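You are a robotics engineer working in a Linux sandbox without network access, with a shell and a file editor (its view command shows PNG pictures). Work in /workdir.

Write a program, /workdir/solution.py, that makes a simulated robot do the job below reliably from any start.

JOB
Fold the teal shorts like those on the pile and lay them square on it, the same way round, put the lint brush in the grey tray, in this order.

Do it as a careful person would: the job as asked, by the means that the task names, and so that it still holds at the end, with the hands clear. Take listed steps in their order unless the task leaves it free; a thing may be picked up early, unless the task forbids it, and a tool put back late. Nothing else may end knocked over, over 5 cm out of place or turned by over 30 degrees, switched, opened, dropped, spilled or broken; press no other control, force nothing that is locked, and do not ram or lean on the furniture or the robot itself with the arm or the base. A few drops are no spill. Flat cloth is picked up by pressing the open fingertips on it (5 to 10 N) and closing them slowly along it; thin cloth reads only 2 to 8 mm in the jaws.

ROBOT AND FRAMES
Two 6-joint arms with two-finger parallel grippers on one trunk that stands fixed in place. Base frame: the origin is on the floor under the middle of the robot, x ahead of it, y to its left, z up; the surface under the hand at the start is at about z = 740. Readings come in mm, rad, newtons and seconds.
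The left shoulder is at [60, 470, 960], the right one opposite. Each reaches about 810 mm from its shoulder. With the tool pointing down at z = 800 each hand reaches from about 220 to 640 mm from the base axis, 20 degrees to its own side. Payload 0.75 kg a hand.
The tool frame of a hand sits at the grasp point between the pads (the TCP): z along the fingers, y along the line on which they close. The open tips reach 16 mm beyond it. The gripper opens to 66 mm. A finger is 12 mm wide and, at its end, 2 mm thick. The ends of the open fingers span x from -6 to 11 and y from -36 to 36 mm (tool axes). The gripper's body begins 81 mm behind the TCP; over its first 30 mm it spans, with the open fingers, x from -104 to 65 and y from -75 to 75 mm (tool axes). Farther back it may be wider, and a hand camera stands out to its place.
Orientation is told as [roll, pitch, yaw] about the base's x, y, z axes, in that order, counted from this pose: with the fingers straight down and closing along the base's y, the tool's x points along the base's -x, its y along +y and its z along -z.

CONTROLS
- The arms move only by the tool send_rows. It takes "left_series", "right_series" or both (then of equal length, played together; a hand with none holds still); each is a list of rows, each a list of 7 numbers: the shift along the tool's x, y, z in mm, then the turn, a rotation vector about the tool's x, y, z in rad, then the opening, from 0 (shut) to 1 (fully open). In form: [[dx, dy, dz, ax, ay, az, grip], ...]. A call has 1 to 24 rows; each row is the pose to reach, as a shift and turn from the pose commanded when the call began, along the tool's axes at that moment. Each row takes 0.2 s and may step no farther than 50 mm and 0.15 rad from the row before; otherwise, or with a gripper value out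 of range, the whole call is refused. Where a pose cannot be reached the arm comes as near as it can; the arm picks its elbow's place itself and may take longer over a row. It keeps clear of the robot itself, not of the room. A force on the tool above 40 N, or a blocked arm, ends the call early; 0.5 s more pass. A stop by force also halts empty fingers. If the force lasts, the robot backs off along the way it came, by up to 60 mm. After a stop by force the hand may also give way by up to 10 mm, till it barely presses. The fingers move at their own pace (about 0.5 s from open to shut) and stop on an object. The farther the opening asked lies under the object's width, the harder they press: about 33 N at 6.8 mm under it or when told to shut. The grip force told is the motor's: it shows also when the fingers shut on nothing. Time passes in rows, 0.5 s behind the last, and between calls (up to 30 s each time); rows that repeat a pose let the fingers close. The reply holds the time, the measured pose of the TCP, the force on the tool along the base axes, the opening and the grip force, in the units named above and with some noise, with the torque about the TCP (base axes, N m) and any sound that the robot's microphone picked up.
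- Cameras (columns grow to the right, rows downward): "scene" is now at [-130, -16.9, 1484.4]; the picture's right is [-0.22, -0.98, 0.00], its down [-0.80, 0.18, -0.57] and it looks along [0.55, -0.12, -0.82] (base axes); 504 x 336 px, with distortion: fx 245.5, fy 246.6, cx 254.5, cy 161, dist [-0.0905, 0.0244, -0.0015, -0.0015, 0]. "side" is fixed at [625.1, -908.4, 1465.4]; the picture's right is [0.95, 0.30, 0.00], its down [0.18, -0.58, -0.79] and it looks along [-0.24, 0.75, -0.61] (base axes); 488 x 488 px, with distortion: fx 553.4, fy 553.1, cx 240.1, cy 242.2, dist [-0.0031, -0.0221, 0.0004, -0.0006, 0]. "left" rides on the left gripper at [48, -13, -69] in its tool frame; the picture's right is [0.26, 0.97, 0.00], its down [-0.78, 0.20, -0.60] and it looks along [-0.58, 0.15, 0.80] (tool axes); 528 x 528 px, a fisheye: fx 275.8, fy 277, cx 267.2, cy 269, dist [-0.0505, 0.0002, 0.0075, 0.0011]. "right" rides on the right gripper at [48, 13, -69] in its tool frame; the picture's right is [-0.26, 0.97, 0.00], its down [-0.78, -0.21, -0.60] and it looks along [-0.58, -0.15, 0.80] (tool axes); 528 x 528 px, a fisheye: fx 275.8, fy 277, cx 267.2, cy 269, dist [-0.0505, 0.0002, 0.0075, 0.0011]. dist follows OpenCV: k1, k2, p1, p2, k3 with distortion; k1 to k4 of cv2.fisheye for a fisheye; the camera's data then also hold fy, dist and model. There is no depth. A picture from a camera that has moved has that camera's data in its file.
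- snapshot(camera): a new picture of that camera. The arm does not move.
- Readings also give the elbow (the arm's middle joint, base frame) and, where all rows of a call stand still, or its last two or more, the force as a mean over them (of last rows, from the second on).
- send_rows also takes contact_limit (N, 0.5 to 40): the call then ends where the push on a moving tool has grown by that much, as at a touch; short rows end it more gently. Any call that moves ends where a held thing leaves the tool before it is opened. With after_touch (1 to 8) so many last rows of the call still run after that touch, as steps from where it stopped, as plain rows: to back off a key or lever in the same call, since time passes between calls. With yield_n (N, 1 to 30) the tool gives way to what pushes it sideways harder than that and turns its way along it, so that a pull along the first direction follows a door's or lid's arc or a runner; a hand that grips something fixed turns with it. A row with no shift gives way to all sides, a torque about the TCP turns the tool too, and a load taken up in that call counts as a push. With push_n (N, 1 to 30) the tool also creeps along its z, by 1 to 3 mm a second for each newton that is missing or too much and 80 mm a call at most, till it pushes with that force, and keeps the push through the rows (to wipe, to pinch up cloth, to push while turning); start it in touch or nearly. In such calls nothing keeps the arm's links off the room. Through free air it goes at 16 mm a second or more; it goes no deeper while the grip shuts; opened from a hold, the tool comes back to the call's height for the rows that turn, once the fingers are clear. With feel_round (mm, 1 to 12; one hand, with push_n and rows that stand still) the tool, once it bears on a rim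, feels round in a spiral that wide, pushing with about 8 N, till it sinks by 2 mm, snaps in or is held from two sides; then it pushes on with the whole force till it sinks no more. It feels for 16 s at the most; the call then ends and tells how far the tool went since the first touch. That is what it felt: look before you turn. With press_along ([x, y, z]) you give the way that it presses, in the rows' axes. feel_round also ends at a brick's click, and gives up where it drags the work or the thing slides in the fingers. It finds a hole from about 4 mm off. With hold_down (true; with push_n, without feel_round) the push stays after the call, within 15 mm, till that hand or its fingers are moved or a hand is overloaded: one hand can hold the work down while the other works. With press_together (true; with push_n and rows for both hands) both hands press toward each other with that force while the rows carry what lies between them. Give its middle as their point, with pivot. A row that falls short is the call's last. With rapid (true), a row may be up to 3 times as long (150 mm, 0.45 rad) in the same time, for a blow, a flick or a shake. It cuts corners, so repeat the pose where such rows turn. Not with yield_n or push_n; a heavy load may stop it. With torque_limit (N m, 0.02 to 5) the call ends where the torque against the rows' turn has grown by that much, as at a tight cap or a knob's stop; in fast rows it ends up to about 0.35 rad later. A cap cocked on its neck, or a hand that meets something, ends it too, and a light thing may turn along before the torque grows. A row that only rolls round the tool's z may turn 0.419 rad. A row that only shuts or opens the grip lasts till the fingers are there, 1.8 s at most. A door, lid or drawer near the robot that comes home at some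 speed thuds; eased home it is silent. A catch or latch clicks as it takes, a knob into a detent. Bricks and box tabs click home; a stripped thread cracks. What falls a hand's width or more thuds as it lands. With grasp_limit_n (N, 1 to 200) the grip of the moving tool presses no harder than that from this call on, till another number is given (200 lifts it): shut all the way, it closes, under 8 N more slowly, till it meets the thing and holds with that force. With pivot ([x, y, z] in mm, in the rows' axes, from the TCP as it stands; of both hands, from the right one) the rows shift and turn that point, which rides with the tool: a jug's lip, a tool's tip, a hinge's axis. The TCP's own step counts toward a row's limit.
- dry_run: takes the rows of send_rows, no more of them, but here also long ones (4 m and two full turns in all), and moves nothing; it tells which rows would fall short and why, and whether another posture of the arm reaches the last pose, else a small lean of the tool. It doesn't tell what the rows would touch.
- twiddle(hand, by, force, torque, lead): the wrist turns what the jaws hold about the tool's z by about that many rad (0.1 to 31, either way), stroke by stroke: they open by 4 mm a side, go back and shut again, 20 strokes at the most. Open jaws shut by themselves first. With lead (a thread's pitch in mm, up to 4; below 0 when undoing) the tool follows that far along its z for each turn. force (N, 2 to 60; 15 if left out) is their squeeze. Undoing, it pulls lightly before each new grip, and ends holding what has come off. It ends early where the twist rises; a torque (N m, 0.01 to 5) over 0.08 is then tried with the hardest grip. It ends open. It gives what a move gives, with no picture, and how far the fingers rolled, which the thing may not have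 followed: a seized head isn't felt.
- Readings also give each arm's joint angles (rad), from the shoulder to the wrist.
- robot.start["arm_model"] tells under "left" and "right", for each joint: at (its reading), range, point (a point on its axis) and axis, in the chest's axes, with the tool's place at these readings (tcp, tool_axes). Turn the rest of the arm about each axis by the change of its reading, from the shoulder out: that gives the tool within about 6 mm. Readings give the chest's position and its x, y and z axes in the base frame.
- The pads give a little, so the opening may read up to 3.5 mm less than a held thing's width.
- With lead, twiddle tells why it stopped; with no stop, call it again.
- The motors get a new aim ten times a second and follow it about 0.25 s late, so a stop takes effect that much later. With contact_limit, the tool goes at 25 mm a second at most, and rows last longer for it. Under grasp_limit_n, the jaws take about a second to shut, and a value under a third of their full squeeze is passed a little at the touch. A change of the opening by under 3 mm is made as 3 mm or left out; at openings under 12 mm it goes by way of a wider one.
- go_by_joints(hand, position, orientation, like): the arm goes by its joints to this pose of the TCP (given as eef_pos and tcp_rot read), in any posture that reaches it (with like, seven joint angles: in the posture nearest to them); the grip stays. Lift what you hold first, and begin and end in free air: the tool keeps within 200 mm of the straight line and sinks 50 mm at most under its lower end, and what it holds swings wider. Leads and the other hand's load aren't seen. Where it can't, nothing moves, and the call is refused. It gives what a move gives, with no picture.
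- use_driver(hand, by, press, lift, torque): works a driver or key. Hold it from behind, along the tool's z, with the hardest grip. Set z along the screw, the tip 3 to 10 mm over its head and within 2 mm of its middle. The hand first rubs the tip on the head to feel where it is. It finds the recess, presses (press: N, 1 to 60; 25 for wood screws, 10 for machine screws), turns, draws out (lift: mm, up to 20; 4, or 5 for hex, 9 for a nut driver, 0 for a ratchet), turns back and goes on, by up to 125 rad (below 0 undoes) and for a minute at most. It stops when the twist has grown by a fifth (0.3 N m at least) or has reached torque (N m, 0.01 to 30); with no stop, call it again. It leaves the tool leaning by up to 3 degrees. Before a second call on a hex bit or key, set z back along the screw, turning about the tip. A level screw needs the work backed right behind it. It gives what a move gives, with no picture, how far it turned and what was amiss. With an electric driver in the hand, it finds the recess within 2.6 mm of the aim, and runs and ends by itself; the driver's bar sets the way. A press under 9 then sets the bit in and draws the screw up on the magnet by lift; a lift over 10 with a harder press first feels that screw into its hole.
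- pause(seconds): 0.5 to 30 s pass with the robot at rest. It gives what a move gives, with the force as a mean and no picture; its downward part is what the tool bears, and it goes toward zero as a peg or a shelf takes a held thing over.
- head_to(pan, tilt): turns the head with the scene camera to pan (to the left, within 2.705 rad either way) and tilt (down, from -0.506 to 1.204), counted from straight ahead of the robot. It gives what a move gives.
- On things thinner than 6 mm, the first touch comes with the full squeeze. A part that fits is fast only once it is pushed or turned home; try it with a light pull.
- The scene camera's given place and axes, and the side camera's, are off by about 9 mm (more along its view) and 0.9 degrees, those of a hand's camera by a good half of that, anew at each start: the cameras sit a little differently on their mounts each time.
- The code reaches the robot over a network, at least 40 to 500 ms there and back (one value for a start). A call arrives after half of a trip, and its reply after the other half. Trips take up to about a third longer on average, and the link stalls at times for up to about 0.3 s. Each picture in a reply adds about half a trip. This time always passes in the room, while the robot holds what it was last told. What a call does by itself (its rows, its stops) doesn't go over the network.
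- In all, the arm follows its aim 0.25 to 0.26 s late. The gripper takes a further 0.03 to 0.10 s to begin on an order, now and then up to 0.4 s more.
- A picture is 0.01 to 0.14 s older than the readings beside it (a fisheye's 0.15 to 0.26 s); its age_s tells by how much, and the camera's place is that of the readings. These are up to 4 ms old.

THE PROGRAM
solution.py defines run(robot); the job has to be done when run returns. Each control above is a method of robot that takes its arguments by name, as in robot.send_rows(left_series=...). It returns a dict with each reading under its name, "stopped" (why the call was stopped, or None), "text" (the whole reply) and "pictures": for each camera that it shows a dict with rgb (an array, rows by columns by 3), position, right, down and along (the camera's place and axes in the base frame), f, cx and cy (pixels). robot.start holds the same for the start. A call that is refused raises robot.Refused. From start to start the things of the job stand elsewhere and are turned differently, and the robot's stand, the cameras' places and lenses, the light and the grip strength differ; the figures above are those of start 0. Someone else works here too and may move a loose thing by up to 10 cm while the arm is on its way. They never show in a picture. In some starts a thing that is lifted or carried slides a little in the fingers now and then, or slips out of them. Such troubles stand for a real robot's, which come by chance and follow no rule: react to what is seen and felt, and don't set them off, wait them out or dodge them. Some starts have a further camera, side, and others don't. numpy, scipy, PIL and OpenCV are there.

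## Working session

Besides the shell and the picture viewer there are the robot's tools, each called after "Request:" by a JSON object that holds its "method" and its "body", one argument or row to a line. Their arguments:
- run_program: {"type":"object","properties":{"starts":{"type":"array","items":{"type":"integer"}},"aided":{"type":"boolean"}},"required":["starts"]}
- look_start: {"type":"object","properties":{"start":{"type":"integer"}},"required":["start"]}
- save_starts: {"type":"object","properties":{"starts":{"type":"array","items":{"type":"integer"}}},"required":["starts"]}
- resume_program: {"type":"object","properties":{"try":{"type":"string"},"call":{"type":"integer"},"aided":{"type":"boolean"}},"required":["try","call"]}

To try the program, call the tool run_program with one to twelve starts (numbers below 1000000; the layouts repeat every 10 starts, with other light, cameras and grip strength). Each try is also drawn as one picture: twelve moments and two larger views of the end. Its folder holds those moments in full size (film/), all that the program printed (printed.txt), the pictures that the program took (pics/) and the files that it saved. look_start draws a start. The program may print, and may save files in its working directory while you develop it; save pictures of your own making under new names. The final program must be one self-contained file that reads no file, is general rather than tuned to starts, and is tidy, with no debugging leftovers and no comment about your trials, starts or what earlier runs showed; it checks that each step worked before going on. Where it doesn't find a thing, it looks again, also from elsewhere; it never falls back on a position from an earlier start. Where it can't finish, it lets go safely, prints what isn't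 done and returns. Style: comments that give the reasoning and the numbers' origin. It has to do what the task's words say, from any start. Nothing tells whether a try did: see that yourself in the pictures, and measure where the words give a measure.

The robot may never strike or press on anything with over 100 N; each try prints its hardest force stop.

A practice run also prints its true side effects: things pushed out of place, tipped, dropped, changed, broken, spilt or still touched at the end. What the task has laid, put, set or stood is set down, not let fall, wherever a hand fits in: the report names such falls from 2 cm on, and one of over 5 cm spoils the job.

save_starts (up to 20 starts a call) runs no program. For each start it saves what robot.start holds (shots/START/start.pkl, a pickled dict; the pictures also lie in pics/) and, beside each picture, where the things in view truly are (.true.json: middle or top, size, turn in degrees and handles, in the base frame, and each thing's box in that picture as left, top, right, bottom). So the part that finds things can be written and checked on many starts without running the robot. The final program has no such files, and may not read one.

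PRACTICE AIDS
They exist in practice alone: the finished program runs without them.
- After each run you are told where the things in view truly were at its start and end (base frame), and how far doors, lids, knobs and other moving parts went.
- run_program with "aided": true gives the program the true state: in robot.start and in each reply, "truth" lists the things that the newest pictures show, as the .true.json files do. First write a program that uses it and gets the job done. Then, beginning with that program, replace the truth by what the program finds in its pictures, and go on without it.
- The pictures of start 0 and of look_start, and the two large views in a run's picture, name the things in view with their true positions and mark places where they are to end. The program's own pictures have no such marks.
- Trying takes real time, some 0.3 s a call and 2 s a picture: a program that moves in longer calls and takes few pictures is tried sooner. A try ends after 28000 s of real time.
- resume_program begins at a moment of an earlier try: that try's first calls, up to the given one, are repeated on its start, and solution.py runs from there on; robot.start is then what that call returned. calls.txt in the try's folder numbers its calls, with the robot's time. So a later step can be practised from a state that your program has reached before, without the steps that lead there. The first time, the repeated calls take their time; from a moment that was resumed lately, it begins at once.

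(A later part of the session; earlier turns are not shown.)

```bash
cd /workdir/dev; ls; wc -l src/*.py; cat src/a_base.py
```

```text
an.py
build.sh
calib1.pkl
calib1.py
calib2.pkl
calib2.py
cam.py
e1.py
e10.py
e2.py
e3.py
e4.py
e5.py
e6.py
e7.py
e8.py
e9.py
ev.py
final.py
fitcam.py
geo.py
grid.py
lay.py
lib0.py
lib1.py
lib2.py
m.png
m2.png
mock.py
mont.py
res.pkl
show.sh
src
t10.py
t11.py
t12.py
t2.py
t3.py
t4.py
t5.py
t6.py
t7.py
t8.py
t9.py
t_cal.py
t_col.py
templ.py
x_pinch.py
  173 src/a_base.py
  268 src/b_see.py
  224 src/c_arm.py
  450 src/d_job.py
   74 src/z_dev.py
 1189 total
"""Fold the teal shorts, lay them on their pile, then put the lint brush in the grey tray.

The shorts only keep their shape when two hands carry them, and the left hand cannot reach
the pile where it stands. So the pile is slid towards the middle, takes the shorts, and is
slid back to its place. The brush is within reach of one hand and the tray of the other, so
the brush is set down once between them.

Lengths are in mm and angles in degrees, in the base frame. A hand's place is always that of
the point between its fingertips.
"""
import copy
from collections import namedtuple
from contextlib import suppress

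import cv2
import numpy as np
from scipy.ndimage import map_coordinates
from scipy.optimize import least_squares
from scipy.spatial.transform import Rotation

# ---------------------------------------------------------------- the things and the robot

TABLE = 740.0
CLOTH = TABLE + 2.5  # top of one layer

# Half of the open shorts as (distance below the waistband, distance from the middle seam):
# down the side seam, along the hem and up the inside of the leg. Measured in top views.
SIDE = np.array([(0, 197), (40, 198), (60, 210), (100, 231), (140, 249), (180, 263), (220, 274),
                 (260, 282), (285, 285), (305, 297), (480, 317)], float)
INSEAM = np.array([(480, 37), (330, 21), (305, 16), (294, 8), (288, 0)], float)
LENGTH = SIDE[-1, 0]

# The pairs on the pile are folded left half onto right half, then across with the legs under.
# In the pile's own axes x points to the waistband and y to the middle seam.
PILE_HALF = np.array([139.0, 158.5])
PILE_TOP = TABLE + 32
STACK_TOP = PILE_TOP + 14  # with the shorts on it
PILE_OUTLINE = np.array([(136, 157), (-136, 157), (-136, -124), (63, -147), (63, -58), (95, -35), (136, -35)], float)
LOWER_PAIR = ((-6, 5.5), -3)  # the lower pair's shift and turn against the upper one
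CREASE = 280.0  # below the waistband: gives the pile's depth of 278

BRUSH_HALF = np.array([92.5, 23.0])  # its x points along the handle
BRUSH_PAD = -44.5  # middle of the red pad, along x
BRUSH_NECK = 20.0  # the handle, just clear of the head
TRAY_HALF = np.array([120.0, 50.0])
TRAY_RIM = TABLE + 28
TRAY_FLOOR = TABLE + 4

HANDS = ("left", "right")
SHOULDER = {"left": np.array([60.0, 470, 960]), "right": np.array([60.0, -470, 960])}
TIP = 16.0  # the fingertips lie this far beyond the TCP
WRIST = 216.0  # and this far beyond the wrist's centre (from the arm model)
WRIST_REACH = 585.0  # the wrist gets 606 from the shoulder, but follows badly near that
OPEN = 66.0
THINNEST = 1.2  # cloth reads about 2 mm or more in the jaws, empty ones 0
UP = np.array([0.0, 0, 1])
FINGERS_DOWN = np.diag([-1.0, 1, -1])
# Corners of the gripper's body from the fingertips, in tool axes. The arm will not bring them
# nearer to its own stand than STAND_X.
BODY = np.array([(x, y, -97.0) for x in (-104, 65) for y in (-75, 75)])
STAND_X = 172.0


class GiveUp(Exception):
    """A step has failed."""


class Stopped(GiveUp):
    """A move was cut short: by force, or because something left the fingers."""


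# ---------------------------------------------------------------- geometry

def vec(*parts):
    return np.hstack(parts).astype(float)


def length(v):
    return float(np.linalg.norm(v))


def heading(v):
    return float(np.degrees(np.arctan2(v[1], v[0])))


def spin(rotation_vector):
    return Rotation.from_rotvec(np.radians(rotation_vector)).as_matrix()


def wrap(angle, period=360):
    return (angle + period / 2) % period - period / 2


def box(half):
    return np.array([(1, 1), (-1, 1), (-1, -1), (1, -1)]) * half


class Frame:
    """Where a thing lies on the table and how it is turned."""

    def __init__(self, xy, yaw):
        self.xy, self.yaw = vec(xy), float(yaw)
        c, s = np.cos(np.radians(yaw)), np.sin(np.radians(yaw))
        self.axes = np.array([[c, s], [-s, c]])

    def at(self, local):
        return self.xy + np.asarray(local, float) @ self.axes

    def local(self, xy):
        return (np.asarray(xy, float) - self.xy) @ self.axes.T

    def towards(self, other, part):
        return Frame(self.xy + part * (other.xy - self.xy), self.yaw + part * (other.yaw - self.yaw))

    def gap(self, half, points):
        """How far the nearest of the points is outside a rectangle that lies here."""
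        return float((np.abs(self.local(points)) - half).max(axis=-1).min())


def trace(corners, step=8.0, closed=True):
    """Points along an anticlockwise outline, with their outward normals."""
    corners = np.asarray(corners, float)
    ends = np.roll(corners, -1, axis=0) if closed else corners[1:]
    points, normals = [], []
    for a, b in zip(corners, ends):
        count = max(1, int(length(b - a) / step))
        points += [a + (b - a) * (i + 0.5) / count for i in range(count)]
        normals += [np.array([b[1] - a[1], a[0] - b[0]]) / length(b - a)] * count
    return np.array(points), np.array(normals)


# The shorts' own axes start in the middle of the waistband; the legs run along -x.
LEFT_HALF = np.vstack([SIDE, INSEAM]) * (-1, 1)
RIGHT_HALF = LEFT_HALF[::-1] * (1, -1)
OPEN_OUTLINE = np.vstack([LEFT_HALF, RIGHT_HALF[1:]])
FOLDED_OUTLINE = np.vstack([RIGHT_HALF, (0, 0)])


def half_width(below_waistband):
    return float(np.interp(below_waistband, *SIDE.T))


def tool(yaw=0.0, tilt=0.0):
    """Fingers down, closing along y at yaw 0; tilt swings their tips out along the yaw."""
    return spin((0, 0, yaw)) @ spin((0, -tilt, 0)) @ FINGERS_DOWN


def in_reach(hand, tip, axes):
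    return length(tip - WRIST * axes[:, 2] - SHOULDER[hand]) < WRIST_REACH


def leaning(hand, tip, axes, least=0):
    """These tool axes, leant away from the shoulder as far as it takes to reach."""
    pivot = np.cross(tip - SHOULDER[hand], UP)
    for angle in range(least, 71):
        leant = spin(pivot / length(pivot) * angle) @ axes
        if in_reach(hand, tip, leant):
            break
    return leant


def least_tilt(hand, *places):
    """The least tilt that reaches all these (tip, yaw); it leaves both fingertips at one height."""
    for tilt in sorted(range(-45, 46), key=abs):
        if all(in_reach(hand, tip, tool(yaw, tilt)) for tip, yaw in places):
            return tilt
    raise GiveUp(f"a place is out of the {hand} hand's reach")


def level_tips(hand, tip, yaw):
    return tool(yaw, least_tilt(hand, (tip, yaw)))
```

```bash
cd /workdir/dev; cat src/c_arm.py
```

```text
# ---------------------------------------------------------------- the arms

# How far off each arm may be: six joint zeros, its camera's turn and shift on the mount, and a
# shift of the whole arm. The tool's 2 to 6 degrees stem mostly from the three wrist joints.
ARM_SPREAD = vec(1.2, 1, 1.5, 3, 3, 3.5, [0.5] * 3, [4] * 3, [7] * 3)
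HEAD_SPREAD = vec([0.8] * 3, [8] * 3)
HEAD_TILT = 0.9  # rad; shows the whole table
# From where the hands look at the shorts: x, y from their middle seam, z, yaw and lean.
LOOKOUTS = {"left": [(300, 280, 930, 0, 0), (420, 200, 950, -90, 10), (520, 120, 1000, -90, 30),
                     (400, 40, 900, 0, 30), (330, 330, 980, -45, 0)],
            "right": [(330, -330, 930, 60, 0), (430, -300, 950, 90, 10), (560, -330, 1000, 90, 20),
                      (330, -400, 980, 0, 0), (440, -100, 900, 20, 35)]}


class Reading:
    """One arm's reading, and what its errors make of it."""

    def __init__(self, reply, hand, model):
        self.tcp = vec(reply[hand + "_eef_pos"])
        self.axes = Rotation.from_euler("xyz", reply[hand + "_tcp_rot"]).as_matrix() @ FINGERS_DOWN
        turn, shift = np.eye(3), vec(reply["chest position"])
        self.joint_axes, self.levers = [], []
        for angle, zero, axis, point in zip(reply[hand + "_joint angles"], model["at"], model["axis"], model["point"]):
            if any(axis):  # the list holds one joint that this arm does not have
                axis, point = turn @ axis, turn @ point + shift
                self.joint_axes.append(axis)
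                self.levers.append(np.cross(axis, self.tcp - point))
                step = spin(axis * np.degrees(angle - zero))
                turn, shift = step @ turn, step @ (shift - point) + point

    def true(self, errors):
        """The turn from the read to the true tool axes, and the true TCP."""
        return spin(errors[:6] @ self.joint_axes), self.tcp + np.radians(errors[:6]) @ self.levers + errors[12:]

    def true_view(self, view, errors):
        turn, tcp = self.true(errors)
        return view.moved(turn @ spin(self.axes @ errors[6:9]),
                          tcp + turn @ (view.position - self.tcp + self.axes @ errors[9:12]))


def true_head_view(view, errors):
    return view.moved(spin(errors[:3]), view.position + errors[3:])


# Where a hand is to go and how wide it is to open (mm); what is left out stays as it is.
Goal = namedtuple("Goal", "tip axes opening", defaults=(None, None, None))


class Rig:
    """The robot, addressed in true places: its readings, put right by the errors found."""

    def __init__(self, robot):
        self.robot = robot
        self.reply = robot.start
        self.errors = {hand: np.zeros(len(ARM_SPREAD)) for hand in HANDS}
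        self.head_errors = np.zeros(len(HEAD_SPREAD))
        self.opening = dict.fromkeys(HANDS, OPEN)

    def reading(self, hand):
        return Reading(self.reply, hand, self.robot.start["arm_model"][hand])

    def now(self, hand):
        reading = self.reading(hand)
        turn, tcp = reading.true(self.errors[hand])
        axes = turn @ reading.axes
        return Goal(tcp + TIP * axes[:, 2], axes, self.opening[hand])

    def tip(self, hand):
        return self.now(hand).tip

    def width(self, hand):
        return self.reply[hand + "_width"]

    def squeeze(self, hand):
        return self.reply[hand + "_finger_force"]

    def picture(self, camera):
        if camera in HANDS:  # these pictures are up to 0.26 s old, so the arm must have come to rest
            self.reply = self.robot.pause(seconds=0.5)
        return View(self.robot.snapshot(camera=camera)["pictures"][camera])

    def look(self, camera="scene"):
        view = self.picture(camera)
        if camera in HANDS:
            return self.reading(camera).true_view(view, self.errors[camera])
        return true_head_view(view, self.head_errors)

    def go(self, goals, pace=45, least_rows=1, push=None):
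        """Move the hands together through their goals, in straight lines at `pace` mm a row.

        The rows hold the way from where the hand is read to be, and the arm adds them to its
        last command. So each call also makes up for the sag and friction that the last one left.
        """
        goals = {hand: path if isinstance(path, list) else [path] for hand, path in goals.items()}
        paths = {hand: [self.now(hand)] for hand in goals}
        for stage in zip(*goals.values()):
            legs = {hand: (path[-1], Goal(*(old if new is None else new for old, new in zip(path[-1], goal))))
                    for (hand, path), goal in zip(paths.items(), stage)}
            turns = {hand: Rotation.from_matrix(a.axes.T @ b.axes).as_rotvec() for hand, (a, b) in legs.items()}
            # 0.14 rad a row is just under the limit of 0.15.
            count = int(np.ceil(max(least_rows, *(length(b.tip - a.tip) / pace for a, b in legs.values()),
                                    *(length(turn) / 0.14 for turn in turns.values()))))
            for hand, (a, b) in legs.items():
                paths[hand] += [Goal(a.tip + part * (b.tip - a.tip), a.axes @ spin(np.degrees(part * turns[hand])),
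                                     a.opening + part * (b.opening - a.opening))
                                for part in np.arange(1, count + 1) / count]
        for first in range(0, len(next(iter(paths.values()))) - 1, 24):
            self.send({hand: path[first:first + 25] for hand, path in paths.items()}, push)

    def send(self, paths, push):
        arguments = {}
        for hand, (start, *path) in paths.items():
            # The errors turn the tool, but hardly the way that it moves: shifts use the read axes.
            read_axes = self.reading(hand).true(self.errors[hand])[0].T @ start.axes
            arguments[hand + "_series"] = [
                vec((goal.tip - start.tip - TIP * (goal.axes - start.axes)[:, 2]) @ read_axes,
                    Rotation.from_matrix(start.axes.T @ goal.axes).as_rotvec(),
                    np.clip(goal.opening / OPEN, 0, 1)).tolist() for goal in path]
            self.opening[hand] = path[-1].opening
            if push:
                arguments.update(push_n=push, press_along=(-UP @ read_axes).tolist())
        try:
            self.reply = self.robot.send_rows(**arguments)
        except self.robot.Refused as refusal:
            raise GiveUp(f"a move was refused: {refusal}") from refusal
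        if self.reply["stopped"]:
            raise Stopped(self.reply["stopped"])

    def settle(self, goals, within=2.5, **options):
        """Go, and go again while the soft joints leave a hand short of its goal."""
        for _ in range(3):
            self.go(goals, least_rows=2, **options)
            if all(length(self.tip(hand) - goal.tip) < within for hand, goal in goals.items()):
                break

    def shift(self, hands, by, **options):
        self.go({hand: Goal(self.tip(hand) + by) for hand in hands}, **options)

    def park(self, hands=HANDS):
        """Up and out to the side, clear of everything and out of the head's view of the table."""
        self.go({hand: [Goal(vec(self.tip(hand)[:2], max(self.tip(hand)[2], TABLE + 130))),
                        Goal(vec(290, SHOULDER[hand][1] * 1.25, 1010), FINGERS_DOWN, OPEN)] for hand in hands})

    def hover(self, goals, height):
        self.go({hand: goal._replace(tip=goal.tip + height * UP) for hand, goal in goals.items()})

    def press(self, goals, force):
        """Set the open fingertips on a surface from just above it and press them on."""
        self.hover(goals, 16)
        self.settle({hand: goal._replace(tip=goal.tip + 9 * UP) for hand, goal in goals.items()})
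        self.go({hand: Goal(vec(self.tip(hand)[:2], goal.tip[2] - 2)) for hand, goal in goals.items()}, least_rows=3)
        for _ in range(5):  # the push builds up slowly: wait till the tips sink no more
            before = {hand: self.tip(hand)[2] for hand in goals}
            self.go(dict.fromkeys(goals, Goal()), least_rows=4, push=force)
            if all(abs(self.tip(hand)[2] - before[hand]) < 1 and before[hand] < goal.tip[2] + 10
                   for hand, goal in goals.items()):
                break

    def shut(self, hands):
        """Fingers that rub on something can stall at a weak grip; shutting anew brings the full one."""
        self.go(dict.fromkeys(hands, Goal(opening=0)))
        for _ in range(3):
            weak = [hand for hand in hands if self.squeeze(hand) < 15]  # a full grip reads 20 N or more
            if not weak:
                break
            for opening in (3.3, 0):
                with suppress(Stopped):  # easing the grip can be reported as losing hold
                    self.go(dict.fromkeys(weak, Goal(opening=opening)))

    def holds_cloth(self, hand):
        return self.width(hand) >= THINNEST


def search(rig, what, find):
    """Look for a thing; if it is not seen, look again with the hands away and the head turned."""
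    found = find(rig.look())
    if found is None:
        rig.park([hand for hand in HANDS if rig.opening[hand] > 0] or HANDS)
        for pan in (0.3, -0.3, 0):
            rig.reply = rig.robot.head_to(pan=pan, tilt=HEAD_TILT)
            found = found or find(rig.look())
    if found is None:
        raise GiveUp(f"cannot see {what}")
    return found


def calibrate(rig):
    """Find the errors of both arms and of the head, and with them the shorts' place.

    The flat shorts have a known outline, so they serve as the target: all cameras must agree
    on it. The hands look from the kinds of posture in which they will work.
    """
    rig.reply = rig.robot.head_to(pan=0, tilt=HEAD_TILT)
    rig.park()
    shorts = search(rig, "the shorts", lambda view: find_shorts(view, OPEN_OUTLINE))
    head, shots = rig.picture("scene"), []
    for stands in zip(*LOOKOUTS.values()):
        goals = {}
        for hand, (x, y, z, yaw, lean) in zip(HANDS, stands):
            tip = vec(x, shorts.xy[1] + y, z)
            goals[hand] = Goal(tip, leaning(hand, tip, tool(yaw), lean))
        rig.go(goals)
        shots += [(hand, rig.picture(hand), rig.reading(hand)) for hand in HANDS]
    points, normals = trace(OPEN_OUTLINE)

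    def unpack(numbers):
        place, head_errors, *arm_errors = np.split(numbers, [3, 9, 9 + len(ARM_SPREAD)])
        return Frame(place[:2], place[2]), head_errors, dict(zip(HANDS, arm_errors))

    def model(numbers):
        frame, head_errors, errors = unpack(numbers)
        views = [true_head_view(head, head_errors)]
        views += [reading.true_view(view, errors[hand]) for hand, view, reading in shots]
        outline = placed(frame, points, normals, CLOTH)
        return [(view, *outline) for view in views]

    spread = vec(30, 30, 3, HEAD_SPREAD, ARM_SPREAD, ARM_SPREAD)
    # 6 degrees of error are 30 pixels; the search narrows as the fit improves.
    numbers, on_edge = fit_edges(model, vec(shorts.xy, shorts.yaw, 0 * spread[3:]), spread, (36, 24, 12, 6, 3))
    if np.median([found.mean() for found in on_edge]) < 0.2:
        raise GiveUp("the cameras do not agree on the shorts' outline")
    shorts, rig.head_errors, rig.errors = unpack(numbers)
    return shorts
```

```bash
cd /workdir/dev; cat src/d_job.py
```

```text
# ---------------------------------------------------------------- folding

HEM_GRIP = 460.0  # below the waistband: where the left hand takes the side seam
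SIDE_GRIP = 265.0  # and where the right hand does
HEM_HELD = half_width(HEM_GRIP) - 20  # closing, the inner finger drags its cloth to the edge
FOLD_BULGE = -12.0  # a fold uses up cloth, so a true one shows this far right of the middle seam


def on_cloth(shorts, below_waistband, left_of_seam, height=CLOTH):
    return vec(shorts.at((-below_waistband, left_of_seam)), height)


def pinch(rig, goals, thickness):
    """Pinch up flat cloth with these hands, anew while a grip reads less than `thickness`."""
    rig.hover(goals, 60)
    for _ in range(3):
        rig.press(goals, 6)
        rig.shut(goals)
        with suppress(Stopped):  # the widths tell which hand is empty
            rig.shift(goals, 28 * UP, least_rows=3)
        goals = {hand: goal for hand, goal in goals.items() if rig.width(hand) < thickness}
        if not goals:
            return True
        rig.go({hand: Goal(opening=goal.opening) for hand, goal in goals.items()})
    return False


def reaching_over(tip, least=30):
    return Goal(tip, leaning("left", tip, FINGERS_DOWN, least))


def refit(rig, shorts):
    view = rig.look()
    return fit_right_half(view, find_shorts(view, OPEN_OUTLINE, 0.3) or shorts, (10, 5, 3, 2))


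def take_hem_corner(rig, shorts, tray):
    """The left hand pinches its corner. Returns the shorts' place."""
    grip = half_width(HEM_GRIP) - 3  # with the outer finger just off the cloth, no strip turns over
    for _ in range(5):
        # That finger needs 20 mm of room from the tray. Else the shorts are first slid away from
        # it, and away from the robot too, since the next step brings them nearer.
        lacking = 20 - tray.gap(TRAY_HALF, on_cloth(shorts, HEM_GRIP, grip + 21)[:2])
        if lacking > 2:
            drag(rig, "right", shorts, Frame(shorts.at((1.5 * lacking, -lacking)), shorts.yaw), (-70, -140), CLOTH, 30)
        else:
            # Tilted inwards, the gripper's body keeps off the stand.
            held = pinch(rig, {"left": Goal(on_cloth(shorts, HEM_GRIP, grip), tool(shorts.yaw, -12), 42)}, THINNEST)
            if held and length(refit(rig, shorts).xy - shorts.xy) < 30:  # else they were moved meanwhile
                return shorts
            let_go(rig)
        shorts = refit(rig, shorts)
    raise GiveUp("the left hand gets no hold of the hem")


def pull_within_reach(rig, shorts):
    """Pull the shorts to the left till the left hand can bring its corner to the other one."""
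    for _ in range(3):
        # The left hand reaches 750 mm at table height. The shorts follow by about 3/4 of a pull.
        short = length(on_cloth(shorts, HEM_GRIP, -HEM_HELD)[:2] - SHOULDER["left"][:2]) - 750
        if short < 8:
            break
        rig.go({"left": Goal(vec(rig.tip("left")[:2], TABLE + 70))}, pace=20)
        rig.shift(["left"], vec(8, 1.3 * short + 5, 0), pace=15)
        shorts = refit(rig, shorts)
    return shorts


def take_side_seam(rig, shorts, edge):
    """The right hand comes in from the side, one finger under the lifted edge and one over it."""
    deepest = on_cloth(shorts, SIDE_GRIP, edge + 30, TABLE + 36)
    for direction in range(80, 0, -2):
        axes = spin((0, 0, direction)) @ spin((0, -50, 0)) @ tool(-90)
        axes = axes if axes[0, 0] < 0 else axes @ spin((0, 0, 180))  # the camera on the far side
        if in_reach("right", deepest, axes):
            break
    # The lower fingertip passes 9 mm over the lower layer, which it must not rake along.
    height = CLOTH + 9 + OPEN / 2 * abs(axes[2, 1])
    rig.go({"right": [Goal(on_cloth(shorts, SIDE_GRIP, edge - 110, TABLE + 120), axes, OPEN),
                      Goal(on_cloth(shorts, SIDE_GRIP, edge - 80, height + 15))]})
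    for depth in (30, 50, 70):
        rig.settle({"right": Goal(on_cloth(shorts, SIDE_GRIP, edge - 60, height), axes, OPEN)}, within=4)
        for along in (edge - 15, edge + depth):
            rig.go({"right": Goal(on_cloth(shorts, SIDE_GRIP, along, height), axes)}, pace=20)
        rig.go({"right": Goal(rig.tip("right") + (0, -5, 5), opening=0)}, least_rows=4)
        rig.shut(["right"])
        if rig.holds_cloth("right"):
            return
        rig.go({"right": Goal(opening=OPEN)})
    raise GiveUp("the right hand gets no hold of the side seam")


def check_hold(rig):
    if not all(rig.holds_cloth(hand) for hand in HANDS):
        raise GiveUp("the shorts slipped out of the fingers")


def fold_lengthwise(rig, shorts, tray):
    """Left half onto right half.

    Only the left hand reaches the left side, and only the right hand the right end of the
    waistband. So the left one turns the half up by its hem corner, and the right one takes
    the side seam in the air.
    """
    shorts = pull_within_reach(rig, take_hem_corner(rig, shorts, tray))
    rig.go({"left": [reaching_over(on_cloth(shorts, HEM_GRIP - 15, HEM_HELD - 40, TABLE + 55), 0),
                     reaching_over(on_cloth(shorts, HEM_GRIP - 25, 100, TABLE + 75), 0),
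                     reaching_over(on_cloth(shorts, HEM_GRIP - 10, -70, TABLE + 100))]}, pace=25)
    shorts = fit_right_half(rig.look(), shorts, (8, 4, 2))
    # The shorts are narrower at the second grip, and the edge there lags by as much.
    take_side_seam(rig, shorts, -55 + HEM_HELD - half_width(SIDE_GRIP))

    def carry(hem_short, side_short, hem_height, side_height):
        """Bring each grip to so many mm short of its place on the lower half."""
        side = 25 - half_width(SIDE_GRIP)  # the fingers hold about 25 mm from the edge
        rig.go({"left": reaching_over(on_cloth(shorts, HEM_GRIP, hem_short - HEM_HELD, TABLE + hem_height)),
                "right": Goal(on_cloth(shorts, SIDE_GRIP, side_short + side, TABLE + side_height))}, pace=20)
        check_hold(rig)

    carry(140, 140, 100, 90)
    carry(55, 55, 80, 70)
    carry(20, 30, 45, 34)
    for step in range(3):
        # The upper layer mirrors the lower one in the fold, so its edge is short by twice the
        # fold's offset. Cloth can be pulled but not pushed: make up a little less than that.
        offsets = fit_fold(rig.look(), shorts)
        pull = 15 * (step == 0) if offsets is None else np.clip(1.5 * (offsets.mean() - FOLD_BULGE), 0, 30)
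        if step and pull < 5:
            break
        short = shorts.local(rig.tip("right")[:2])[1] + half_width(SIDE_GRIP) - 25 - pull
        carry(0, short, 35, 24)
    rig.go({"left": Goal(opening=36), "right": Goal(opening=16)})
    rig.go({"left": [Goal(rig.tip("left") + by) for by in ((0, -10, 25), (0, 20, 90))],
            "right": [Goal(rig.tip("right") + by) for by in ((0, -35, 20), (0, -60, 80))]}, pace=15)
    rig.park()


# ---------------------------------------------------------------- bringing shorts and pile together

GRIPS = (-24.0, -256.0)  # left of the middle seam: where the two hands hold the crease
INWARD = {"left": -90, "right": 90}  # the hands' yaw there: they close across the crease
HANG = CREASE - 30  # the cloth that hangs below the fingertips; the rest is between the fingers


def plan_meeting(pile, shorts, brush, tray):
    """The nearest place for the pile that both hands reach, and a place for the shorts beside it."""
    pile_edge, tray_edge = trace(box(PILE_HALF))[0], trace(box(TRAY_HALF))[0]
    brush_edge = brush.at(trace(box(BRUSH_HALF))[0])
    shorts_edge = trace(FOLDED_OUTLINE)[0]
    brush_room = min(20, pile.gap(PILE_HALF, brush_edge) - 2)
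    # The shorts go left as far as the tray and the right hand's reach allow.
    beside = shorts
    for y in np.arange(shorts.xy[1], 300, 5):
        if tray.gap(TRAY_HALF, Frame((shorts.xy[0], y), 0).at(shorts_edge)) < 18:
            break
        beside = Frame((shorts.xy[0], y), 0)
    places = [Frame((x, y), yaw) for x in range(420, 660, 10) for y in range(-400, -80, 10) for yaw in range(-10, 31, 5)]
    for place in sorted(places, key=lambda p: length(p.xy - pile.xy) + 4 * abs(p.yaw - pile.yaw)):
        far, near = place.at([(PILE_HALF[0] + 15, PILE_HALF[1] + GRIPS[0]), (-PILE_HALF[0], PILE_HALF[1] + GRIPS[0])])
        # 715 mm is the left hand's reach at the height from which the shorts hang free.
        if (length(far - SHOULDER["left"][:2]) < 715 and near[0] > STAND_X + 95
                and place.gap(PILE_HALF, beside.at(shorts_edge)) > 25
                and all(pile.towards(place, part).gap(PILE_HALF, brush_edge) > brush_room
                        for part in np.linspace(0.2, 1, 5))):
            while place.gap(PILE_HALF, beside.at(shorts_edge - (0, 5))) > 45 and beside.xy[1] > shorts.xy[1]:
                beside = Frame(beside.xy - (0, 5), 0)
            return place, beside
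    return None


def drag(rig, hand, thing, target, spot, height, yaw):
    """Slide a flat thing by pressing on a spot of it; the two fingertips also turn it."""
    start, end, turn = vec(thing.at(spot), height), vec(target.at(spot), height), target.yaw - thing.yaw
    tilt = least_tilt(hand, (start, yaw), (end, yaw + turn))
    goal = {hand: Goal(start, tool(yaw, tilt), OPEN)}
    rig.hover(goal, 70)
    rig.press(goal, 5)
    end[2] = rig.tip(hand)[2]
    rig.settle({hand: Goal(end, tool(yaw + turn, tilt))}, within=4, pace=10, push=5)
    rig.park([hand])


def slide_shorts(rig, shorts, target):
    # Pulled at its left edge and level with its centre of mass, the piece stays flat and straight.
    if length(target.xy - shorts.xy) > 10:
        drag(rig, "left", shorts, target, (-255, -45), CLOTH + 3, -90)


def slide_pile(rig, pile, target):
    """Slide the bare pile to within 15 mm and 8 degrees of the target."""
    for _ in range(4):
        way = target.xy - pile.xy
        if length(way) < 15 and abs(target.yaw - pile.yaw) < 8:
            break
        # Pulled ahead of its middle it follows like a cart; a small shift is made at the middle.
        spot = pile.local(pile.xy + way * min(0.5, 50 / max(length(way), 1)))
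        drag(rig, "right", pile, target, spot, PILE_TOP, heading((pile.xy + target.xy) / 2 - SHOULDER["right"][:2]))
        pile = search(rig, "the pile", lambda view: find_pile(view, target.xy))
    return pile


def push_pile(rig, pile, target, contact, inward):
    """Push the pile with both fingertips, at a point of its side, along a rigid motion."""
    def goal(frame, back, height):
        tip = vec(frame.at(contact - back * inward), height)
        yaw = frame.yaw + heading(inward)
        # The tips lead by 15 degrees, so that the fingers keep off the cloth higher up.
        flip = abs(wrap(yaw - heading(tip - SHOULDER["right"]))) > 90
        return Goal(tip, leaning("right", tip, tool(yaw + 180, -15) if flip else tool(yaw, 15)), OPEN)

    low = TABLE + 17  # the hand sinks by up to 8 mm on the way, and would jam on the table
    rig.go({"right": [goal(pile, 35, PILE_TOP + 100), goal(pile, 35, low + 30)]})
    rig.settle({"right": goal(pile, 30, low)}, within=4, pace=15)
    rig.go({"right": [goal(pile, 0, low), goal(target, 0, low)]}, pace=12)
    rig.go({"right": [goal(target, 35, low + 10), goal(target, 45, PILE_TOP + 100)]}, pace=25)


def return_pile(rig, pile, home):
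    """Push the pile back to its place. Pressed on from above, the shorts would slip on it."""
    for _ in range(7):
        way = pile.local(home.xy)
        inward = max(np.array([(0, -1), (1, 0), (0, 1)]), key=lambda side: way @ side)  # the sides in reach
        if way @ inward < 14:
            break
        # In stages of 170 mm, and within 27 degrees of straight ahead, lest the fingertips slip.
        part, across = min(1, 170 / (way @ inward)), np.array([-inward[1], inward[0]])
        line = inward + across * np.clip((way @ across) / (way @ inward), -0.5, 0.5)
        step, turn = line * part * (way @ inward), part * (home.yaw - pile.yaw)
        # A push e beside the middle turns a slab by e / r^2 per mm; r is about 115 mm here.
        beside = np.clip(-115 ** 2 * np.radians(turn) / length(step), -30, 30)
        target = Frame(pile.at(step), pile.yaw - np.degrees(beside * length(step) / 115 ** 2))
        with suppress(Stopped):  # the next look shows how far it got
            push_pile(rig, pile, target, beside * across - line * (abs(PILE_HALF @ inward) + 10), inward)
        rig.park(["right"])
        pile = search(rig, "the pile", lambda view: find_pile(view, (pile.xy + target.xy) / 2, STACK_TOP))
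    return pile


def take_crease(rig):
    """Both hands pinch the folded shorts on the line of the second fold. Returns what was seen of them."""
    # Jaws opened wide gather both layers: these read 6 mm or more, the upper one alone under 5.
    # Both layers can also read less, so in the end any hold is worth a try.
    for thickness in (5.5, THINNEST, THINNEST):
        shorts, offsets = search(rig, "the folded shorts", find_folded_shorts)
        goals = {}
        for hand, across in zip(HANDS, (GRIPS[0] + offsets[1], GRIPS[1])):
            spot = on_cloth(shorts, CREASE, across, CLOTH + 3)
            goals[hand] = Goal(spot, level_tips(hand, spot, shorts.yaw + INWARD[hand]), OPEN - 2)
        if pinch(rig, goals, thickness):
            return shorts, offsets
        let_go(rig)
    raise GiveUp("the fingers get no hold of the folded shorts")


def lay_on_pile(rig, pile):
    """Lift the shorts at the crease, so that they fold as they hang, and lay them out on the pile."""
    shorts, offsets = take_crease(rig)
    extra = max(0.0, offsets.max())  # the piece is this much wider than those on the pile
    held = {hand: shorts.local(rig.tip(hand)[:2])[1] for hand in HANDS}
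    crease = Frame(shorts.at((-CREASE, 0)), shorts.yaw)

    def carry(stages, pace):
        """Each stage: the frame of the crease at the middle seam, its height and both hands' lean."""
        goals = {hand: [] for hand in HANDS}
        for frame, height, leans in stages:
            for hand, lean in zip(HANDS, leans):
                tip = vec(frame.at((0, held[hand])), height)
                goals[hand].append(Goal(tip, leaning(hand, tip, tool(frame.yaw + INWARD[hand]), lean)))
        rig.go(goals, pace=pace)
        check_hold(rig)

    def over(back):
        return Frame(pile.at((PILE_HALF[0] - back, PILE_HALF[1] + 10 - extra / 2)), pile.yaw)

    free = PILE_TOP + HANG + 30
    carry([(crease, TABLE + 160, (10, 10)), (crease.towards(over(-15), 0.1), free, (25, 25))], 25)
    carry([(crease.towards(over(-15), 0.55), free + 5, (35, 25)), (over(-15), free - 5, (45, 25))], 20)
    # The waistband touches down just beyond the far edge. Coming back and down at 45 degrees lays
    # the cloth without slack, with the legs under it, and the last pull draws it into place.
    carry([(over(back), PILE_TOP + height, (40, 20)) for back, height in ((-15, HANG + 10), (15, HANG - 10), (115, 160))], 15)
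    carry([(over(back), PILE_TOP + height, (35, 10)) for back, height in ((195, 80), (245, 30))], 15)
    for _ in range(2):
        carry([(over(HANG + 8), PILE_TOP + 16, (35, 10))], 15)
    rig.go(dict.fromkeys(HANDS, Goal(opening=36)))
    rig.shift(HANDS, vec(vec(-25, 0) @ pile.axes, 70), pace=20)


# ---------------------------------------------------------------- the brush

HANDOVER = Frame((340, 0), 180)  # both hands reach this with their fingers straight down
ASIDE = Frame((290, -540), -90)  # in front of the right arm, out of the pile's way


def brush_goals(hand, places):
    """Hand poses for the brush at each (place, floor), all with the same grip on its handle."""
    tips = [vec(place.at((BRUSH_NECK, 0)), floor + 5) for place, floor in places]
    yaws = places[0][0].yaw + np.array([wrap(place.yaw - places[0][0].yaw) for place, _ in places])
    # Of the two ways to hold it, the one that twists the wrist less from the line of the arm.
    lines = np.array([heading(tip - SHOULDER[hand]) for tip in tips])
    yaws += min(range(-360, 361, 180), key=lambda flip: np.abs(yaws + flip - lines).max())
    leans = [(roll, tilt) for roll in range(-20, 21, 2) for tilt in range(-40, 41, 2)]
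    for roll, tilt in sorted(leans, key=lambda lean: 2 * abs(lean[0]) + abs(lean[1])):
        axes = [tool(yaw, tilt) @ spin((roll, 0, 0)) for yaw in yaws]
        if all(in_reach(hand, tip + 45 * UP, a) and (tip + BODY @ a.T)[:, 0].min() > STAND_X for tip, a in zip(tips, axes)):
            return [Goal(tip, a, 50) for tip, a in zip(tips, axes)]
    return None


def lies_in(tray, brush):
    return bool(np.all(np.abs(tray.local(brush.at(box(BRUSH_HALF)))) < TRAY_HALF + 3))


def take_brush(rig, hand, brush, target, floor):
    """Grip the handle. Returns the hand's poses for taking and putting, or None if it has no hold."""
    for _ in range(4):  # the brush may be moved while the hand is on its way: look again from close by
        goals = brush_goals(hand, [(brush, TABLE), (target, floor)])
        if goals is None:
            raise GiveUp("the brush is out of reach")
        rig.hover({hand: goals[0]}, 130)
        rig.hover({hand: goals[0]}, 80)
        seen = find_brush(rig.look(hand))
        if seen is None:
            return None
        moved, brush = length(seen.xy - brush.xy) > 20, seen
        if moved:
            continue
        take, put = brush_goals(hand, [(brush, TABLE), (target, floor)]) or goals
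        rig.settle({hand: take._replace(tip=take.tip + 30 * UP)})
        if brush_lies_at(rig.look(hand), brush):
            rig.settle({hand: take}, pace=10)
            rig.shut([hand])
            return (take, put) if holds_brush(rig, hand) else None
    return None


def holds_brush(rig, hand):
    return 10 < rig.width(hand) < 26  # the handle is 18 mm wide


def set_down(rig, hand, put, height):
    """Carry the brush over its place and lower it. False if it lands on something on the way."""
    over = Goal(vec(put.tip[:2], height), put.axes)
    rig.go({hand: over}, pace=20)
    rig.settle({hand: over})
    rig.go({hand: Goal(put.tip)}, pace=10)
    # Friction alone leaves the hand 5 mm short, with a few newtons.
    if rig.tip(hand)[2] > put.tip[2] + 6 and rig.reply[hand + "_contact_force"][2] > 15:
        rig.go({hand: over}, pace=20)
        return False
    rig.settle({hand: Goal(put.tip)}, within=3)
    return True


def carry_brush(rig, hand, brush, target, floor):
    poses = take_brush(rig, hand, brush, target, floor)
    if poses:
        take, put = poses
        # If the brush tips in the fingers, its head hangs up to 40 mm lower; it must still clear the rim.
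        height = take.tip[2] + (50 if floor == TABLE else 75)
        rig.settle({hand: Goal(vec(take.tip[:2], height))}, within=6, pace=20)
        if not set_down(rig, hand, put, height):
            set_down(rig, hand, take, height)
    rig.go({hand: Goal(opening=36)}, least_rows=2)
    rig.shift([hand], 60 * UP, pace=20)


def move_brush(rig, hand, brush, target, floor):
    """One attempt; the caller looks at what came of it."""
    try:
        carry_brush(rig, hand, brush, target, floor)
    except Stopped:
        let_go(rig)
    rig.park([hand])


def put_brush_in_tray(rig, tray):
    """Go by where the brush lies now, till it lies in the tray; that also mends a slip."""
    for _ in range(8):
        brush = search(rig, "the brush", find_brush)
        tray = search(rig, "the tray", lambda view: find_tray(view, tray.xy))
        if lies_in(tray, brush):
            return
        hand = "left" if tray.xy[1] > 0 else "right"
        target, floor = Frame(tray.xy, brush.yaw + wrap(tray.yaw - brush.yaw, 180)), TRAY_FLOOR
        if length(brush.xy - SHOULDER[hand][:2]) > 620:
            hand = "right" if hand == "left" else "left"
            target, floor = HANDOVER, TABLE
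        move_brush(rig, hand, brush, target, floor)
    raise GiveUp("the brush does not come to lie in the tray")


# ---------------------------------------------------------------- the job

def let_go(rig):
    """Lower whatever is still held till it is near the table, open and withdraw."""
    for hand in HANDS:
        if rig.opening[hand] == 0 and rig.holds_cloth(hand) and rig.tip(hand)[2] > STACK_TOP:
            with suppress(GiveUp):
                rig.go({hand: Goal(vec(rig.tip(hand)[:2], STACK_TOP))}, pace=15)
    with suppress(GiveUp):
        rig.go({hand: Goal(opening=max(50, rig.opening[hand])) for hand in HANDS})
    with suppress(GiveUp):
        rig.park()


def make_room(rig, pile, shorts, tray):
    """Plan where the pile and the shorts meet; the brush is moved aside only if it must be."""
    for _ in range(4):
        brush = search(rig, "the brush", find_brush)
        plan = plan_meeting(pile, shorts, brush, tray)
        if plan:
            return plan
        move_brush(rig, "right", brush, ASIDE, TABLE)
    raise GiveUp("there is no room to bring the pile within reach of both hands")


def stack(rig, tray):
    """Bring the pile and the once folded shorts together, lay them on it and put it back."""
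    shorts, offsets = search(rig, "the folded shorts", find_folded_shorts)
    if np.abs(offsets - FOLD_BULGE).max() > 35:
        raise GiveUp("the first fold is not on the middle seam")
    home = search(rig, "the pile", lambda view: find_pile(view, shorts.at((-100, -500))))
    meeting, beside = make_room(rig, home, shorts, search(rig, "the tray", lambda view: find_tray(view, tray.xy)))
    slide_shorts(rig, shorts, beside)
    try:
        lay_on_pile(rig, slide_pile(rig, home, meeting))
    finally:  # the pile goes back even if it has not got the shorts
        let_go(rig)
        pile = return_pile(rig, search(rig, "the pile", lambda view: find_pile(view, meeting.xy, STACK_TOP)), home)
    if length(pile.xy - home.xy) > 40 or abs(pile.yaw - home.yaw) > 25:
        print("Not done: the pile is not back in its place.")
    if sticks_out(rig.look(), pile, box(PILE_HALF), STACK_TOP + 10, 15):
        print("Not done: the shorts do not lie square on the pile.")


def run(robot):
    rig = Rig(robot)
    not_done = ["the shorts are not folded on the pile", "the brush is not in the tray"]
    try:
        shorts = calibrate(rig)
        rig.park()
        tray = search(rig, "the tray", find_tray)
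        fold_lengthwise(rig, shorts, tray)
        stack(rig, tray)
        not_done.pop(0)
        put_brush_in_tray(rig, tray)
    except GiveUp as trouble:
        let_go(rig)
        print(f"Not done: {' and '.join(not_done)} ({trouble}).")
```

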